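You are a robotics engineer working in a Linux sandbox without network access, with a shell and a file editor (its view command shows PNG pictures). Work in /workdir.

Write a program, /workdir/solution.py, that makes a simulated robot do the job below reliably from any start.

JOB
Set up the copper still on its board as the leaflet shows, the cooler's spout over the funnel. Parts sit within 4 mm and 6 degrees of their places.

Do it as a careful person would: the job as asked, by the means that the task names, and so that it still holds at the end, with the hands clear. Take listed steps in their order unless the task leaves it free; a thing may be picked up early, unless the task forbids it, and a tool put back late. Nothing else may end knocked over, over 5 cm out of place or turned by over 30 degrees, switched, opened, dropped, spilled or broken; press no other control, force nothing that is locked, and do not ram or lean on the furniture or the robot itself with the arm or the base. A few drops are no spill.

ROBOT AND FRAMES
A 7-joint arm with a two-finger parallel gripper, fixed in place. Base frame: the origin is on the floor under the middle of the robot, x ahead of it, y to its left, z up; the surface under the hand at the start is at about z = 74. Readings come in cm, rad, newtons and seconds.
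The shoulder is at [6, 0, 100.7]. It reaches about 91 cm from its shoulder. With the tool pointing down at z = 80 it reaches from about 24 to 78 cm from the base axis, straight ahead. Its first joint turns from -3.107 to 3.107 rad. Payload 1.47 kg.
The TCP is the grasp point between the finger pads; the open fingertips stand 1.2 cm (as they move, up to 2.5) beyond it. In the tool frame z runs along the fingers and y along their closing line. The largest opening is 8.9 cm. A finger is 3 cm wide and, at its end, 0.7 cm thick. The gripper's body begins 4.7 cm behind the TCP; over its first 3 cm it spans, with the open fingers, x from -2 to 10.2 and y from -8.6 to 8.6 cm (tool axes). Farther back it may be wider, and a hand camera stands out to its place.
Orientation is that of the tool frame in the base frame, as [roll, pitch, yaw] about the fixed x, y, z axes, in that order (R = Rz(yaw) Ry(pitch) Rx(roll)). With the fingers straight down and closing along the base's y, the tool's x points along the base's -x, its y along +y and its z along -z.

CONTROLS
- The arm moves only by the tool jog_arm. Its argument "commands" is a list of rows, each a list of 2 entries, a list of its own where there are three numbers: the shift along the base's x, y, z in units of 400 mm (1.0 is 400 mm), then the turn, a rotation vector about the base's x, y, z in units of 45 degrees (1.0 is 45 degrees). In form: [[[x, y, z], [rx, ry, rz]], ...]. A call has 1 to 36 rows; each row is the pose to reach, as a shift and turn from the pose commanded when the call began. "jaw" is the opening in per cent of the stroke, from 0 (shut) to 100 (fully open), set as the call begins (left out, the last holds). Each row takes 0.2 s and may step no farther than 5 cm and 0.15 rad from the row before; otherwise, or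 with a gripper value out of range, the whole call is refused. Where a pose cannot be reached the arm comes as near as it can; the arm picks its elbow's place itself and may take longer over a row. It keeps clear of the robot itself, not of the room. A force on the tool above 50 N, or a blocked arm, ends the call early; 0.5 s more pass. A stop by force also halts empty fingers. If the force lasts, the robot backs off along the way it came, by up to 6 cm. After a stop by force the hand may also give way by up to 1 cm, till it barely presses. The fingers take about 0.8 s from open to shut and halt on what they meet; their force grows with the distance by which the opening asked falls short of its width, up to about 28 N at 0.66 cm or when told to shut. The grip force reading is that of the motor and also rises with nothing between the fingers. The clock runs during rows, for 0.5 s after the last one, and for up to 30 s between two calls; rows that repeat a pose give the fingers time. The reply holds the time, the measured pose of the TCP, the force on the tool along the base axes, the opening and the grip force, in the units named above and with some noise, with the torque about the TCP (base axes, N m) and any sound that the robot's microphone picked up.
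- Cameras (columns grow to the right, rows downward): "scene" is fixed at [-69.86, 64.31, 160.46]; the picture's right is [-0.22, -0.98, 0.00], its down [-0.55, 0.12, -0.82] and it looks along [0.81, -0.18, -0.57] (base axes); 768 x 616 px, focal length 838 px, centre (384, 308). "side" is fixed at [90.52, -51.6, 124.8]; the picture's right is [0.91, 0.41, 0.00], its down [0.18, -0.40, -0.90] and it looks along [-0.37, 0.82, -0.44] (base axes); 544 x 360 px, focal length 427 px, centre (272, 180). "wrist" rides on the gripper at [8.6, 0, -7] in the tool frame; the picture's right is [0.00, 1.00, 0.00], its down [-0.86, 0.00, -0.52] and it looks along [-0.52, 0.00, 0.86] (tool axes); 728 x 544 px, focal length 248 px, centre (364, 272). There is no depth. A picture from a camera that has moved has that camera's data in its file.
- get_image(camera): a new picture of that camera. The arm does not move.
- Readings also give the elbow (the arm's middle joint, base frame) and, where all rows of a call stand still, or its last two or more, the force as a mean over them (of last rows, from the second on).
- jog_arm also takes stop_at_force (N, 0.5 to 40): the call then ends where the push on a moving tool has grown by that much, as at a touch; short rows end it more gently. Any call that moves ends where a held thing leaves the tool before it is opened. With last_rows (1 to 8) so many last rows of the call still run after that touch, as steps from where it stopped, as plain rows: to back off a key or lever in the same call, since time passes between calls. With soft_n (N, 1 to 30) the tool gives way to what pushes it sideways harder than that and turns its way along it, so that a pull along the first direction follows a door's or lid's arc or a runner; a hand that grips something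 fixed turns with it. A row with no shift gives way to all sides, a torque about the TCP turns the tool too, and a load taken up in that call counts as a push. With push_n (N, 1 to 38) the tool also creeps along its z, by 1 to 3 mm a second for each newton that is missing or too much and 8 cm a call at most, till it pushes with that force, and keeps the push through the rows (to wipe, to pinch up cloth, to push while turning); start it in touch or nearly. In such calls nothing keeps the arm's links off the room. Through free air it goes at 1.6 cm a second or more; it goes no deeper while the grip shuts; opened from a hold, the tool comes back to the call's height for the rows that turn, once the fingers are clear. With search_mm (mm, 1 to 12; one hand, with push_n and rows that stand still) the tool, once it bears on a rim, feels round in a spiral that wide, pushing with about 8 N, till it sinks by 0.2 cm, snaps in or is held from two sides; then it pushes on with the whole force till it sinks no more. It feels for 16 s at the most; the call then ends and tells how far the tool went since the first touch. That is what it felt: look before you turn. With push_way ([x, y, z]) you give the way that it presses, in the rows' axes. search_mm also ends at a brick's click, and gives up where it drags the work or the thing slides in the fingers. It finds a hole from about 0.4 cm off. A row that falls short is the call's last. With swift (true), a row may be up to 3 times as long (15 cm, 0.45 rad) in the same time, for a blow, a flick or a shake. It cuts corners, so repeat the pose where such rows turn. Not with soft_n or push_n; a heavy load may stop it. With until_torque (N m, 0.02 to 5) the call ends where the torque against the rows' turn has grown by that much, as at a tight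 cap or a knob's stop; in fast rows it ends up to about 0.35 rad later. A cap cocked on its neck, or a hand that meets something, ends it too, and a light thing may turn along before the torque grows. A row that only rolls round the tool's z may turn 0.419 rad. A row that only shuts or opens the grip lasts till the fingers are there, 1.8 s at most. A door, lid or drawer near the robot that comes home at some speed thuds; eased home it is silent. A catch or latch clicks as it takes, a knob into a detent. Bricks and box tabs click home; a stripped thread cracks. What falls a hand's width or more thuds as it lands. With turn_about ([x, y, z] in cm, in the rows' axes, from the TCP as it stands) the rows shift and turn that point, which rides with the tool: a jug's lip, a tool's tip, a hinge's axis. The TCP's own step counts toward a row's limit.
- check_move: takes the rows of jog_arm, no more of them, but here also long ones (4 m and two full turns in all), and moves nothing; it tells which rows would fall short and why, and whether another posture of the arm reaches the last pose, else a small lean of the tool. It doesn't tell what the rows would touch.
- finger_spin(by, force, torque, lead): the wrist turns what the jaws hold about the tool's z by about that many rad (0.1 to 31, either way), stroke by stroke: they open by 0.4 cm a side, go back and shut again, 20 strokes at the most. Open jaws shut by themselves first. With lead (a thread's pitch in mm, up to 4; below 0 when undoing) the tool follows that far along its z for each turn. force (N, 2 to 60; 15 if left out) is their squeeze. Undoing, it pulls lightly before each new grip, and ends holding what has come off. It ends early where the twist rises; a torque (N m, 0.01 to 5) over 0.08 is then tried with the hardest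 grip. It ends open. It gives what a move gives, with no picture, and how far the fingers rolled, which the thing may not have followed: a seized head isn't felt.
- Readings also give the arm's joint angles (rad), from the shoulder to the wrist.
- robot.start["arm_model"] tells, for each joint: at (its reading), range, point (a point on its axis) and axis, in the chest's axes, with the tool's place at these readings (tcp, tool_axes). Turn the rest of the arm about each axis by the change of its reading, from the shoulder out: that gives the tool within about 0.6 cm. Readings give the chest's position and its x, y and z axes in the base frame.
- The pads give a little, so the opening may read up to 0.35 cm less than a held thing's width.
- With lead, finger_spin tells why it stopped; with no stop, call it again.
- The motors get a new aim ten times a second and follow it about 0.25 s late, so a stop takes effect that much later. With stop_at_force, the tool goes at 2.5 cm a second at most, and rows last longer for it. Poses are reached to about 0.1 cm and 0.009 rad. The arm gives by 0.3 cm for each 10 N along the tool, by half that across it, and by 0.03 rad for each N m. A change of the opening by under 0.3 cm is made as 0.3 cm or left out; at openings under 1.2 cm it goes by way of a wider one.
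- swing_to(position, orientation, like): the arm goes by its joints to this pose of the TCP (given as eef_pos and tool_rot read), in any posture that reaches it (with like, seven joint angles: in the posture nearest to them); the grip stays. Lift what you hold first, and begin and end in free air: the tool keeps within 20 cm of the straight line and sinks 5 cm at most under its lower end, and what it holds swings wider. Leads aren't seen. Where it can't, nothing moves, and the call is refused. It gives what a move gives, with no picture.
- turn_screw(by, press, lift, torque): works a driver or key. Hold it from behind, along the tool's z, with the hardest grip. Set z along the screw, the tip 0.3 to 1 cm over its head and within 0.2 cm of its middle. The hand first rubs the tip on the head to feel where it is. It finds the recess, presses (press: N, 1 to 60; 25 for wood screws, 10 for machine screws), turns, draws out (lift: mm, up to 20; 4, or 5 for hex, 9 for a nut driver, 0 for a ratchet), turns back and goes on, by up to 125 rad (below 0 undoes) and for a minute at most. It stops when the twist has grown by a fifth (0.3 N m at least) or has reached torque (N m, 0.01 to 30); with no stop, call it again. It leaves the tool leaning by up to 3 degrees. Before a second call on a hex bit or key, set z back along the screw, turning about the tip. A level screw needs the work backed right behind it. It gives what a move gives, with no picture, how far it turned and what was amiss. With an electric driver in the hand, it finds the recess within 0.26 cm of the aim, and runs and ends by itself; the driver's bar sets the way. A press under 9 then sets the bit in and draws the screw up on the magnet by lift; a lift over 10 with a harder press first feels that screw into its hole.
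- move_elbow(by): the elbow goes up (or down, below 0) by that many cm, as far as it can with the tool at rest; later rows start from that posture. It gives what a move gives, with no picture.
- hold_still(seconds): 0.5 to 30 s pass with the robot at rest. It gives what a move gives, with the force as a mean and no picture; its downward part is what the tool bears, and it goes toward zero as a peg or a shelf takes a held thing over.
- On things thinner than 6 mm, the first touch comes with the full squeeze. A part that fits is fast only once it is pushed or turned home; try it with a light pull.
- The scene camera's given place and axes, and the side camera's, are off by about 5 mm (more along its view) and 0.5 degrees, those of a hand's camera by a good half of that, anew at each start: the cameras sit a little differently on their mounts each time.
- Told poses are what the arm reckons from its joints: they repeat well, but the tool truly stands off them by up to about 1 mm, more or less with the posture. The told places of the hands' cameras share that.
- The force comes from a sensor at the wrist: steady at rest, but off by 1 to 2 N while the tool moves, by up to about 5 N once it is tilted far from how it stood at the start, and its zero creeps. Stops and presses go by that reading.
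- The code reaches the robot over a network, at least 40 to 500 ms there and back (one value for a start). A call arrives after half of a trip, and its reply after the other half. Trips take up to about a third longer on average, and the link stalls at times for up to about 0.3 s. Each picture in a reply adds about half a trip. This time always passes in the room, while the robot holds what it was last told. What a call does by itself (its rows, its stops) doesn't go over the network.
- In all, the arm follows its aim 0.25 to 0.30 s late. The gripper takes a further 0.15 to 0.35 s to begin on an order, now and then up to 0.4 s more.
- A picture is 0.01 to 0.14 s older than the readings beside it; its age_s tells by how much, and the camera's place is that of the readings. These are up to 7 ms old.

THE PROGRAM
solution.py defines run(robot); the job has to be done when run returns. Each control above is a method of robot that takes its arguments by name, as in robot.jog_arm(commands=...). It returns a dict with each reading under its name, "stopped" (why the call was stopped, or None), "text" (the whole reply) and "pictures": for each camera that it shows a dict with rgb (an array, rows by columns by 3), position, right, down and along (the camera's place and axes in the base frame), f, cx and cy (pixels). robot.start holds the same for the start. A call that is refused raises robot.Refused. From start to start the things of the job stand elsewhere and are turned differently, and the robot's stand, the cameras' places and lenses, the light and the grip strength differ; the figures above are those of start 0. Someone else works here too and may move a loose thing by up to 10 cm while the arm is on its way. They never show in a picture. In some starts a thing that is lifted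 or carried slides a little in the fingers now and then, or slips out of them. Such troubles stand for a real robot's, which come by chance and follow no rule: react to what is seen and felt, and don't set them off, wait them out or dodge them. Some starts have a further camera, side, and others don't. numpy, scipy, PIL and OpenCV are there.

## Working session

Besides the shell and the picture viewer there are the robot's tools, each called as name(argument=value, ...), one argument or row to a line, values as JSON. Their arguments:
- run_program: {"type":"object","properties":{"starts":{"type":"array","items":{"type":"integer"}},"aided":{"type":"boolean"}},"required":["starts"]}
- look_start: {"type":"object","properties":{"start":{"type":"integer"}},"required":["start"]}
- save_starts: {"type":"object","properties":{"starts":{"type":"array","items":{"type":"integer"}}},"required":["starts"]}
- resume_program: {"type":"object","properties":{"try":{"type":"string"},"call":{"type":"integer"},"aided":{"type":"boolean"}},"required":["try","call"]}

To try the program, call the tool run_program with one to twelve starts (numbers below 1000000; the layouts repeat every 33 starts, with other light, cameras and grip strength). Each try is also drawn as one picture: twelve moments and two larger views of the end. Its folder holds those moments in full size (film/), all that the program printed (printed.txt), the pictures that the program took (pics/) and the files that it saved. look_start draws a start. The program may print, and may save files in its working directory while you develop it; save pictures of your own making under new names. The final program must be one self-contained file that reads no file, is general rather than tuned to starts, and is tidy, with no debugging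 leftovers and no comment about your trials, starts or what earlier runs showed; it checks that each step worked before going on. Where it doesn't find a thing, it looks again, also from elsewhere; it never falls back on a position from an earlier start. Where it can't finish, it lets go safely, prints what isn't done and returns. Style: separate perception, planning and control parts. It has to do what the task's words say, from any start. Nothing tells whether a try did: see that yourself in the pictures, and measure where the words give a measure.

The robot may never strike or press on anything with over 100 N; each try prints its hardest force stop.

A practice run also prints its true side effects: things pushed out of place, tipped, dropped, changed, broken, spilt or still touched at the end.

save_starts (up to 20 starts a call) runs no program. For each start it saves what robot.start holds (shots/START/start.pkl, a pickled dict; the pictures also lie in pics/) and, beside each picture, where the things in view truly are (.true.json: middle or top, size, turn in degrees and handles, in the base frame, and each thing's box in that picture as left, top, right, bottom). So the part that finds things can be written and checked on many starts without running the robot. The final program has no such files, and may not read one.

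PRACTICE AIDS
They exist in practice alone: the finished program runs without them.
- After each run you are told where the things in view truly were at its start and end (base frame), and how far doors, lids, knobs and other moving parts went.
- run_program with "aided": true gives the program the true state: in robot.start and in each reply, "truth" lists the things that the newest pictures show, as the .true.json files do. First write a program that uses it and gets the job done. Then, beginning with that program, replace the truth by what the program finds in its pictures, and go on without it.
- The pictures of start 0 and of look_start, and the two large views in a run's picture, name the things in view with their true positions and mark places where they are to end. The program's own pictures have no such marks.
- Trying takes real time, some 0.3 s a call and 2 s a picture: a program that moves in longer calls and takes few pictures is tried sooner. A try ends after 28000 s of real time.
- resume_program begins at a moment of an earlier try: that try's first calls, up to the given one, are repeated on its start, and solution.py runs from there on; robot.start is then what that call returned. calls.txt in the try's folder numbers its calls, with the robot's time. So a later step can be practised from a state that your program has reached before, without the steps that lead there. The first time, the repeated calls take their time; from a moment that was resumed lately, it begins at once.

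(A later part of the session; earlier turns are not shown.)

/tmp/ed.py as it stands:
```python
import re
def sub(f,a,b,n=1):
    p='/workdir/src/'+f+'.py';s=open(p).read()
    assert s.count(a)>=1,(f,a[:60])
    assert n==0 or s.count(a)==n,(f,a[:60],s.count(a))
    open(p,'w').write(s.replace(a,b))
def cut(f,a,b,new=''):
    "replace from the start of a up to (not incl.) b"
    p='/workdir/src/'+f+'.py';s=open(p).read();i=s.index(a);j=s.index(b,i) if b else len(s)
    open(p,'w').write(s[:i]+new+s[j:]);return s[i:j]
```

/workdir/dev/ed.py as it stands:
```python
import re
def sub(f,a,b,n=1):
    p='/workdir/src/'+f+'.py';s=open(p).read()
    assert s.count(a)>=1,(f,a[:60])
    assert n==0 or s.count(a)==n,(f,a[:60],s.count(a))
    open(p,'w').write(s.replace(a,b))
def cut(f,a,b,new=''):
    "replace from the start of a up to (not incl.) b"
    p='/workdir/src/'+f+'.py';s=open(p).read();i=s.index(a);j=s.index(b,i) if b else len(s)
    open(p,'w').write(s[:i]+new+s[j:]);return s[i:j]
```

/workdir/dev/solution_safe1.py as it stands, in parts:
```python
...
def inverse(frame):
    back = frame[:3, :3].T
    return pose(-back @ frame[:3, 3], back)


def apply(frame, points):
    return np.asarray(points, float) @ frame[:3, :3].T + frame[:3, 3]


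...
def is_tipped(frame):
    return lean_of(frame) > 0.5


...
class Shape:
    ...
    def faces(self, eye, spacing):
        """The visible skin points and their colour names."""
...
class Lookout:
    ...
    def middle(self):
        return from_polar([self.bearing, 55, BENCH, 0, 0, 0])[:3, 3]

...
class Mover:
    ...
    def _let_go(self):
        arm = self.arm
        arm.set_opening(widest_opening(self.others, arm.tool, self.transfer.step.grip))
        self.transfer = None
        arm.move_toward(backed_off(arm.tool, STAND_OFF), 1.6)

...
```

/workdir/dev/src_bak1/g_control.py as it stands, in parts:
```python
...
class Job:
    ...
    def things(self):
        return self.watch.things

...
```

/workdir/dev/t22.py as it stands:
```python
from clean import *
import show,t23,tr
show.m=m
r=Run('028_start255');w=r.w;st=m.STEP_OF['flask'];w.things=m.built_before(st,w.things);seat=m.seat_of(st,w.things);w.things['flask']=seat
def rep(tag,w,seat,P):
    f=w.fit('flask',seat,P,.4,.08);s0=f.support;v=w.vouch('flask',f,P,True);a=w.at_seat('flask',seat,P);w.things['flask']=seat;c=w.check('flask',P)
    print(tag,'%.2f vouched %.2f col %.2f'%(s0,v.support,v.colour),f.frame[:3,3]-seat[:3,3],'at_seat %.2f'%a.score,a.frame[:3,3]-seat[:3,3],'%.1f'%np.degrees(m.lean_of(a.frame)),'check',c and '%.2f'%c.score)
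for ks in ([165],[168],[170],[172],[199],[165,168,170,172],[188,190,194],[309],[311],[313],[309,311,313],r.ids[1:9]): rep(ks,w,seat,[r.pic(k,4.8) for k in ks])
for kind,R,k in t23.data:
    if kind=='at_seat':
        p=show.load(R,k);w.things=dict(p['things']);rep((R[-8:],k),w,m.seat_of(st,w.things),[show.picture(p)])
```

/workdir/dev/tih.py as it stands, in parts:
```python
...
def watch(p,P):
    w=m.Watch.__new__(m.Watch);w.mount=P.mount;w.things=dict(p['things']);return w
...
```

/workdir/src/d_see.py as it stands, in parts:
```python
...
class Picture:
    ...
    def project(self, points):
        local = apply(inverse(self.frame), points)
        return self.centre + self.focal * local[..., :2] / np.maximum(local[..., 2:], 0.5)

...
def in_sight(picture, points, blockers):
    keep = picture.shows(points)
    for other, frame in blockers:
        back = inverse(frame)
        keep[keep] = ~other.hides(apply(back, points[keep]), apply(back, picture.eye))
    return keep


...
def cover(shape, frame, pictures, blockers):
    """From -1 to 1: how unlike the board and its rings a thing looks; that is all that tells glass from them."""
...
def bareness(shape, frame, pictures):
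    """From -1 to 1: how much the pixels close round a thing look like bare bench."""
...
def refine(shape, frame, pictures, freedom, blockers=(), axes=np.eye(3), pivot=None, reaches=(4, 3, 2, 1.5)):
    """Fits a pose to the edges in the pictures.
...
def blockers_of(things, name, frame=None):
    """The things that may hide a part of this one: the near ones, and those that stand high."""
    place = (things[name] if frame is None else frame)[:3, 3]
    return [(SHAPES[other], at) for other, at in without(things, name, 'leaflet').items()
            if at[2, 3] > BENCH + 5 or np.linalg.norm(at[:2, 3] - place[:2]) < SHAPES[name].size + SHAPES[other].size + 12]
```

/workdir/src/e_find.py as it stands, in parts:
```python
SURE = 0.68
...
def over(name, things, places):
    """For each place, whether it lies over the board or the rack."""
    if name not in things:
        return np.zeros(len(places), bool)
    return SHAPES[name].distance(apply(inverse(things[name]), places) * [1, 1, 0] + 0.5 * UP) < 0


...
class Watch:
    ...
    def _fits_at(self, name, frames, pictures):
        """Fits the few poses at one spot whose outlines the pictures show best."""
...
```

```bash
cd /workdir; cat > /tmp/e5.py <<'EOF'
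import sys;sys.path.insert(0,'/workdir/dev')
from ed import sub,cut
cut('d_see','def cover(','def bareness(','''def paleness(shape, frame, pictures, blockers):
    """From -1 to 1: how much less red a thing looks than the board under it; glass has little other colour."""
    values = [np.zeros(5)]
    for picture in pictures:
        points = apply(frame, shape.faces(apply(inverse(frame), picture.eye), shape.grain)[0])
        pixels = picture.pixels(picture.project(points[in_sight(picture, points, blockers)]))
        redness = np.log(picture.smooth.reshape(-1, 3) + 6) @ np.float32([1, 0, -1])
        wood = redness[picture.board.ravel() & picture.usable.ravel() > 0]
        if len(wood):
            values.append(np.clip((np.median(wood) - redness[pixels]) / 0.2 - 1, -1, 1))
    return float(np.concatenate(values).mean())


''')
sub('e_find','''        sighting.support = min(sighting.support, 0.08 + own.support * min(1, own.count / (0.4 * sighting.count + 1)))
''','''        if not (seated and name == 'flask'):
            sighting.support = min(sighting.support, 0.08 + own.support * min(1, own.count / (0.4 * sighting.count + 1)))
''')
sub('e_find','cover(shape, frame, rests, blockers)','paleness(shape, frame, rests, blockers)')
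EOF
python3 /tmp/e5.py; cd dev;OMP_NUM_THREADS=1 python3 t22.py | cut -c1-130
```

```text
[165] 0.54 vouched 0.54 col 0.79 [-0.01  0.   -0.  ] at_seat 0.77 [-0.01  0.   -0.  ] 0.0 check 0.80
[168] 0.51 vouched 0.51 col 0.71 [ 0.02 -0.07  0.  ] at_seat 0.73 [ 0.02 -0.07  0.  ] 0.0 check 0.73
[170] 0.51 vouched 0.51 col 0.63 [ 0.11  0.08 -0.  ] at_seat 0.70 [ 0.11  0.08 -0.  ] 0.0 check 0.70
[172] 0.58 vouched 0.58 col 0.72 [ 0.01 -0.07 -0.  ] at_seat 0.79 [ 0.01 -0.07 -0.  ] 0.0 check 0.77
[199] 0.59 vouched 0.59 col 0.78 [0.01 0.01 0.  ] at_seat 0.82 [0.01 0.01 0.  ] 0.0 check 0.82
[165, 168, 170, 172] 0.53 vouched 0.53 col 0.79 [ 0.03 -0.02 -0.  ] at_seat 0.77 [ 0.03 -0.02 -0.  ] 0.0 check 0.79
[188, 190, 194] 0.51 vouched 0.51 col 0.76 [ 0.06 -0.03 -0.  ] at_seat 0.74 [ 0.06 -0.03 -0.  ] 0.0 check 0.74
[309] 0.44 vouched 0.44 col -0.61 [-0.65 -0.41 -0.  ] at_seat 0.26 [-0.65 -0.41 -0.  ] 0.0 check 0.07
[311] 0.33 vouched 0.33 col -0.73 [-0.23 -0.05 -0.  ] at_seat 0.11 [-0.23 -0.05 -0.  ] 0.0 check 0.07
[313] 0.00 vouched 0.00 col 0.00 [0. 0. 0.] at_seat 0.00 [0. 0. 0.] 0.0 check None
[309, 311, 313] 0.35 vouched 0.35 col -0.70 [-0.62 -0.32 -0.  ] at_seat 0.14 [-0.62 -0.32 -0.  ] 0.0 check 0.09
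[5, 7, 10, 14, 17, 19, 22, 25] 0.24 vouched 0.24 col -0.62 [-0.1   0.07 -0.  ] at_seat 0.06 [-0.1   0.07 -0.  ] 0.0 check 0.07
('start150', 44) 0.62 vouched 0.62 col 0.73 [-0.01 -0.    0.  ] at_seat 0.84 [-0.01 -0.    0.  ] 0.0 check 0.88
('start150', 45) 0.80 vouched 0.80 col 0.76 [0.01 0.04 0.  ] at_seat 1.03 [0.01 0.04 0.  ] 0.0 check 0.90
('start150', 46) 0.67 vouched 0.67 col 0.39 [-0.01  0.04 -0.  ] at_seat 0.79 [-0.01  0.04 -0.  ] 0.0 check 0.78
('start150', 47) 0.75 vouched 0.75 col 0.40 [0.05 0.13 0.  ] at_seat 0.87 [0.05 0.13 0.  ] 0.0 check 0.88
('start157', 41) 0.65 vouched 0.65 col 0.72 [-0.03  0.01  0.  ] at_seat 0.87 [-0.03  0.01  0.  ] 0.0 check 0.87
('start157', 42) 0.57 vouched 0.57 col 0.82 [-0.03  0.03  0.  ] at_seat 0.82 [-0.03  0.03  0.  ] 0.0 check 0.81
('start157', 43) 0.65 vouched 0.65 col 0.34 [-0.06  0.04  0.  ] at_seat 0.75 [-0.06  0.04  0.  ] 0.0 check 0.69
('start157', 44) 0.62 vouched 0.62 col 0.32 [-0.06  0.03  0.  ] at_seat 0.72 [-0.06  0.03  0.  ] 0.0 check 0.74
('start164', 42) 0.60 vouched 0.60 col 0.73 [-0.03  0.01 -0.  ] at_seat 0.82 [-0.03  0.01 -0.  ] 0.0 check 0.82
('start169', 55) 0.64 vouched 0.64 col 0.36 [0.01 0.04 0.  ] at_seat 0.75 [0.01 0.04 0.  ] 0.0 check 0.73
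('start177', 74) 0.76 vouched 0.76 col 0.78 [ 0.01  0.02 -0.  ] at_seat 0.99 [ 0.01  0.02 -0.  ] 0.0 check 1.01
('start177', 75) 0.85 vouched 0.85 col 0.38 [-0.03 -0.01 -0.  ] at_seat 0.96 [-0.03 -0.01 -0.  ] 0.0 check 0.98
('start177', 76) 0.65 vouched 0.65 col 0.02 [0.05 0.08 0.  ] at_seat 0.66 [0.05 0.08 0.  ] 0.0 check 0.67
('start177', 77) 0.85 vouched 0.85 col 0.45 [-0.03  0.07 -0.  ] at_seat 0.99 [-0.03  0.07 -0.  ] 0.0 check 0.97
('start195', 35) 0.53 vouched 0.53 col 0.62 [-0.   -0.02  0.  ] at_seat 0.72 [-0.   -0.02  0.  ] 0.0 check 0.70
('start202', 54) 0.65 vouched 0.65 col 0.43 [ 0.05 -0.02  0.  ] at_seat 0.78 [ 0.05 -0.02  0.  ] 0.0 check 0.78
('start202', 55) 0.77 vouched 0.77 col 0.56 [-0.03  0.02  0.  ] at_seat 0.93 [-0.03  0.02  0.  ] 0.0 check 0.91
('start202', 56) 0.67 vouched 0.67 col 0.34 [ 0.   -0.05  0.  ] at_seat 0.77 [ 0.   -0.05  0.  ] 0.0 check 0.77
('start202', 57) 0.68 vouched 0.68 col 0.06 [ 0.05 -0.07  0.  ] at_seat 0.70 [ 0.05 -0.07  0.  ] 0.0 check 0.73
('start223', 34) 0.64 vouched 0.64 col 0.73 [-0.   -0.03  0.  ] at_seat 0.86 [-0.   -0.03  0.  ] 0.0 check 0.84
('start224', 47) 0.54 vouched 0.54 col 0.75 [-0.04  0.02  0.  ] at_seat 0.77 [-0.04  0.02  0.  ] 0.0 check 0.82
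('start224', 48) 0.54 vouched 0.54 col 0.75 [ 0.02 -0.02  0.  ] at_seat 0.77 [ 0.02 -0.02  0.  ] 0.0 check 0.88
('start224', 49) 0.58 vouched 0.58 col 0.22 [ 0.01 -0.01  0.  ] at_seat 0.65 [ 0.01 -0.01  0.  ] 0.0 check 0.65
('start224', 50) 0.57 vouched 0.57 col 0.39 [ 0.02 -0.1  -0.  ] at_seat 0.69 [ 0.02 -0.1  -0.  ] 0.0 check 0.68
('start233', 34) 0.76 vouched 0.76 col 0.68 [-0.02 -0.05  0.  ] at_seat 0.96 [-0.02 -0.05  0.  ] 0.0 check 0.96
('start233', 35) 0.87 vouched 0.87 col 0.61 [-0.  0.  0.] at_seat 1.05 [-0.  0.  0.] 0.0 check 1.06
('start233', 36) 0.71 vouched 0.71 col 0.15 [-0.01 -0.02  0.  ] at_seat 0.76 [-0.01 -0.02  0.  ] 0.0 check 0.77
('start233', 37) 0.76 vouched 0.76 col 0.39 [-0.02 -0.11 -0.  ] at_seat 0.87 [-0.02 -0.11 -0.  ] 0.0 check 0.90
```

```bash
cd /workdir; cat > /tmp/e6.py <<'EOF'
import sys;sys.path.insert(0,'/workdir/dev')
from ed import sub,cut
cut('e_find','''        blockers = blockers_of(self.things, name, frame)
        own = refine''','    def _fits_at(','''        blockers, on_board = blockers_of(self.things, name, frame), over('board', self.things, apply(frame, shape.middle[None]))[0]
        if on_board and name == 'flask':
            sighting.colour = paleness(shape, frame, rests, blockers)
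            if seated and sighting.colour > 0:
                return sighting
        own = refine(shape, frame, rests, np.zeros(6), blockers, reaches=(1.5,))
        sighting.support = min(sighting.support, 0.08 + own.support * min(1, own.count / (0.4 * sighting.count + 1)))
        if on_board and not seated:
            sighting.colour = min(sighting.colour, 0.2)
        elif is_tipped(frame) and not on_board:
            sighting.colour = min(sighting.colour, 0.2 + bareness(shape, frame, rests))
        return sighting

''')
sub('g_control','''        watch.certainty[part] = SURE
        if step.spot is None:
            watch.placed.add(part)
''','''        watch.certainty[part] = SURE
''')
sub('g_control','''        self.watch.things[step.part] = seat
        self._let_go()
''','''        self.watch.things[step.part] = seat
        if step.spot is None:
            self.watch.placed.add(step.part)
        self._let_go()
''')
sub('e_find','`placed` names the parts that have been seen in their seats,','`placed` names the parts that have been felt into their seats,')
EOF
python3 /tmp/e6.py; grep -h "at_seat bucket" runs/01[89]*/log.txt runs/02*/log.txt | cut -c1-130;  grep -h "at_seat coil\|check coil" runs/02*/log.txt | cut -c1-130
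```

```text
  at_seat bucket sc 1.05 sup 0.89 n 297 moved [ 0.04  0.03 -0.  ] 0.2deg err [-0.05  0.03  0.04] lean 0.0/0 dyaw -0.5
  at_seat bucket sc 1.11 sup 0.89 n 899 moved [ 0.02  0.03 -0.03] 0.1deg err [-0.06  0.02  0.02] lean 0.0/0 dyaw -0.2
  at_seat bucket sc 0.97 sup 0.82 n 321 moved [-0.04  0.02 -0.  ] 0.4deg err [-0.1   0.06 -0.02] lean 0.0/0 dyaw 0.2
  at_seat bucket sc 1.03 sup 0.83 n 965 moved [-0.04  0.01 -0.02] 0.8deg err [-0.11  0.04 -0.04] lean 0.0/0 dyaw -0.2
  at_seat bucket sc 0.03 sup 0.13 n 728 moved [-0.11  0.03  0.  ] 167.2deg err [5.96 1.97 9.55] lean 0.0/13 dyaw -173.5
  at_seat bucket sc 0.57 sup 0.54 n 24 moved [ 0.52  0.56 -0.04] 24.6deg err [ 8.61  0.89 10.07] lean 24.6/13 dyaw -7.8
  at_seat bucket sc 0.24 sup 0.23 n 146 moved [0.17 0.34 0.  ] 169.1deg err [6.28 2.35 9.55] lean 0.0/13 dyaw -175.4
  at_seat bucket sc -0.01 sup 0.15 n 909 moved [-0.12  0.09  0.  ] 162.7deg err [5.87 1.87 9.55] lean 0.0/13 dyaw -169.0
  at_seat bucket sc 0.98 sup 0.91 n 316 moved [-0.07  0.04  0.01] 0.4deg err [-0.02  0.12  0.02] lean 0.0/0 dyaw -0.1
  at_seat bucket sc 0.96 sup 0.83 n 526 moved [-0.06  0.05  0.03] 0.6deg err [-0.01  0.13  0.04] lean 0.0/0 dyaw 0.0
  at_seat bucket sc 0.97 sup 0.90 n 302 moved [0.03 0.01 0.  ] 0.0deg err [-0.01 -0.1  -0.02] lean 0.0/0 dyaw -0.6
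  at_seat bucket sc 0.99 sup 0.81 n 889 moved [0.   0.03 0.01] 0.1deg err [-0.03 -0.07 -0.02] lean 0.0/0 dyaw -0.5
  at_seat bucket sc 1.06 sup 0.86 n 325 moved [-0.03 -0.   -0.03] 0.5deg err [ 0.19  0.15 -0.05] lean 0.0/0 dyaw -1.0
  at_seat bucket sc 1.05 sup 0.84 n 512 moved [-0.   -0.02 -0.06] 1.7deg err [ 0.17  0.13 -0.08] lean 0.0/0 dyaw 0.1
  at_seat bucket sc 1.13 sup 0.90 n 283 moved [ 0.1   0.04 -0.02] 1.3deg err [-0.1   0.06 -0.05] lean 0.0/0 dyaw 0.1
  at_seat bucket sc 1.07 sup 0.84 n 835 moved [ 0.11  0.03 -0.02] 1.2deg err [-0.08  0.04 -0.04] lean 0.0/0 dyaw 0.1
  at_seat bucket sc 1.15 sup 0.96 n 258 moved [ 0.01  0.03 -0.02] 0.3deg err [-0.01  0.02 -0.04] lean 0.0/0 dyaw -0.3
  at_seat bucket sc 1.15 sup 0.92 n 851 moved [ 0.01  0.01 -0.05] 0.1deg err [-0.01  0.01 -0.07] lean 0.0/0 dyaw -0.1
  at_seat bucket sc 1.07 sup 0.86 n 318 moved [ 0.09 -0.01 -0.01] 0.4deg err [ 0.13  0.03 -0.03] lean 0.0/0 dyaw -0.6
  at_seat bucket sc 0.98 sup 0.75 n 877 moved [ 0.07 -0.    0.  ] 0.1deg err [ 0.09  0.02 -0.02] lean 0.0/0 dyaw -0.2
  at_seat bucket sc 1.18 sup 0.94 n 262 moved [ 0.03  0.17 -0.03] 1.6deg err [ 0.   -0.19 -0.03] lean 0.0/0 dyaw -4.6
  at_seat bucket sc 1.09 sup 0.85 n 850 moved [ 0.04  0.18 -0.06] 2.6deg err [ 0.01 -0.02 -0.06] lean 0.0/0 dyaw -0.4
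  at_seat bucket sc 1.07 sup 0.86 n 328 moved [ 0.03  0.   -0.02] 0.0deg err [ 0.06 -0.04 -0.03] lean 0.0/0 dyaw -0.1
  at_seat bucket sc 1.00 sup 0.77 n 885 moved [ 0.03  0.01 -0.04] 0.3deg err [ 0.05 -0.04 -0.05] lean 0.0/0 dyaw 0.2
  at_seat bucket sc 1.02 sup 0.92 n 304 moved [0.03 0.03 0.01] 0.1deg err [-0.16  0.01 -0.02] lean 0.0/0 dyaw -0.4
  at_seat bucket sc 1.05 sup 0.86 n 891 moved [0.02 0.06 0.05] 0.5deg err [-0.17  0.05  0.01] lean 0.0/0 dyaw -0.1
  at_seat bucket sc 0.98 sup 0.84 n 293 moved [-0.04 -0.    0.  ] 0.9deg err [ 0.01 -0.05  0.  ] lean 0.0/0 dyaw 0.1
  at_seat bucket sc 0.98 sup 0.77 n 946 moved [-0.02 -0.01 -0.  ] 0.5deg err [ 0.02 -0.05 -0.  ] lean 0.0/0 dyaw -0.3
  at_seat bucket sc 0.98 sup 0.86 n 279 moved [-0.03 -0.06 -0.01] 0.3deg err [ 0.01  0.08 -0.03] lean 0.0/0 dyaw 0.0
  at_seat bucket sc 1.10 sup 0.89 n 881 moved [-0.02 -0.03 -0.01] 0.0deg err [ 0.01  0.1  -0.03] lean 0.0/0 dyaw -0.2
  at_seat coil sc 0.14 sup 0.08 n 525 moved [-0.01 -0.    0.  ] 0.0deg err [15.44 -0.67 11.21] lean 0.0/0
  at_seat coil sc 0.20 sup 0.10 n 483 moved [ 0.07  0.07 -0.  ] 0.0deg err [-3.87 45.64 85.25] lean 0.0/0
  at_seat coil sc 0.16 sup 0.08 n 647 moved [ 0.06  0.03 -0.  ] 0.0deg err [-3.88 45.61 85.25] lean 0.0/0
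  at_seat coil sc 0.16 sup 0.08 n 647 moved [ 0.06  0.03 -0.  ] 0.0deg err [-3.88 45.61 85.25] lean 0.0/0
  at_seat coil sc 0.70 sup 0.67 n 105 moved [-0.01  0.01  0.  ] 0.0deg err [0.07 0.14 0.01] lean 0.0/0
  check coil sc 0.43 sup 0.49 n 252 moved [-0.   -0.03  0.01] 0.0deg err [0.08 0.11 0.02] lean 0.0/0
  at_seat coil sc 0.62 sup 0.62 n 105 moved [-0.01 -0.01  0.  ] 0.0deg err [ 0.04  0.01 -0.02] lean 0.0/0
  at_seat coil sc 0.65 sup 0.68 n 108 moved [0.01 0.04 0.  ] 0.0deg err [ 0.17  0.01 -0.02] lean 0.0/0
  at_seat coil sc 0.78 sup 0.77 n 105 moved [ 0.03 -0.01  0.  ] 0.0deg err [-0.09  0.06 -0.02] lean 0.0/0
  at_seat coil sc 0.73 sup 0.72 n 106 moved [0.   0.01 0.  ] 0.0deg err [-0.01  0.   -0.01] lean 0.0/0
  at_seat coil sc 0.59 sup 0.60 n 106 moved [0.82 0.47 1.51] 7.6deg err [0.27 0.03 1.43] lean 7.6/0
  at_seat coil sc 0.50 sup 0.48 n 442 moved [-0.02 -0.06  0.  ] 0.0deg err [ 0.03 -0.03 -0.02] lean 0.0/0
  at_seat coil sc 0.59 sup 0.58 n 106 moved [ 0.05 -0.01  0.  ] 0.0deg err [ 0.06  0.03 -0.01] lean 0.0/0
  at_seat coil sc 0.64 sup 0.63 n 107 moved [ 0.04 -0.06  0.  ] 0.0deg err [-0.08 -0.09 -0.04] lean 0.0/0
  at_seat coil sc 0.55 sup 0.57 n 103 moved [0.05 0.05 0.  ] 0.0deg err [ 0.03 -0.04  0.  ] lean 0.0/0
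  at_seat coil sc 0.73 sup 0.75 n 142 moved [ 0.05 -0.    0.01] 0.0deg err [ 0.07  0.08 -0.01] lean 0.0/0
```

View /workdir/runs/028_start210/film.png

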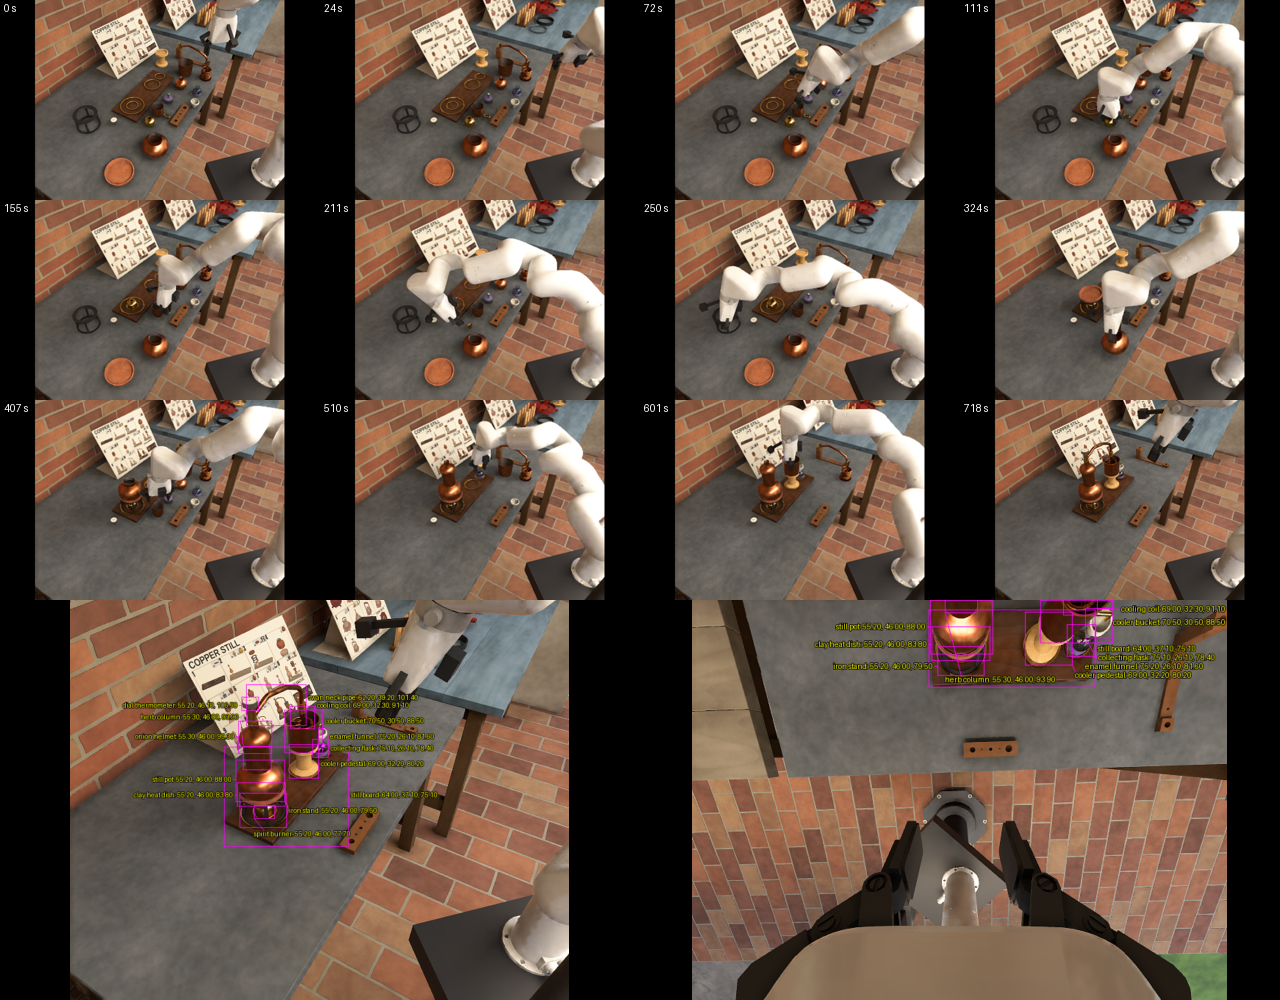

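```bash
cd /workdir; ls; ls dev; wc -l src/*; cat build.sh; cat dev/cfg.py
```

```text
build.sh
dev
pics
runs
shots
solution.py
src
start0
__pycache__
cal0.npy
cal0.py
cal8.npy
cal8.py
cen0.pkl
cfg.py
clean.py
crops.py
cstat.py
data.py
droptest.py
ed.py
ex.py
extra.py
g.py
hooks.py
ov.py
prof.py
raw.py
rectv.py
resume.py
show.py
showh.py
smap.py
solution_safe1.py
src_bak1
src_bak2
src_bak3
src_bak4
src_bak5
src_bak6
src_bak7
t1.py
t10.py
t11.py
t12.py
t13.py
t14.py
t15.py
t16.py
t17.py
t18.py
t19.py
t2.py
t20.py
t21.py
t22.py
t23.py
t3.py
t4.py
t5.py
t6.py
t7.py
t8.py
t9.py
tih.py
tih2.py
tih3.py
tih4.py
tinhand.py
tplan.py
tr.py
truthhooks.py
tsearch.py
tview.py
x_dish.py
x_survey.py
   362 src/a_head.py
   281 src/b_shapes.py
   145 src/c_hand.py
   380 src/d_see.py
   373 src/e_find.py
   490 src/f_plan.py
   522 src/g_control.py
  2553 total
#!/bin/bash
# usage: build.sh [extra dev files...]
cd /workdir; cat src/[a-z]_*.py "$@" > solution.py; python3 -m py_compile solution.py && rm -rf __pycache__
RESUME=('026_start222',27);QUICK=2;STOP_AFTER='pot'
```

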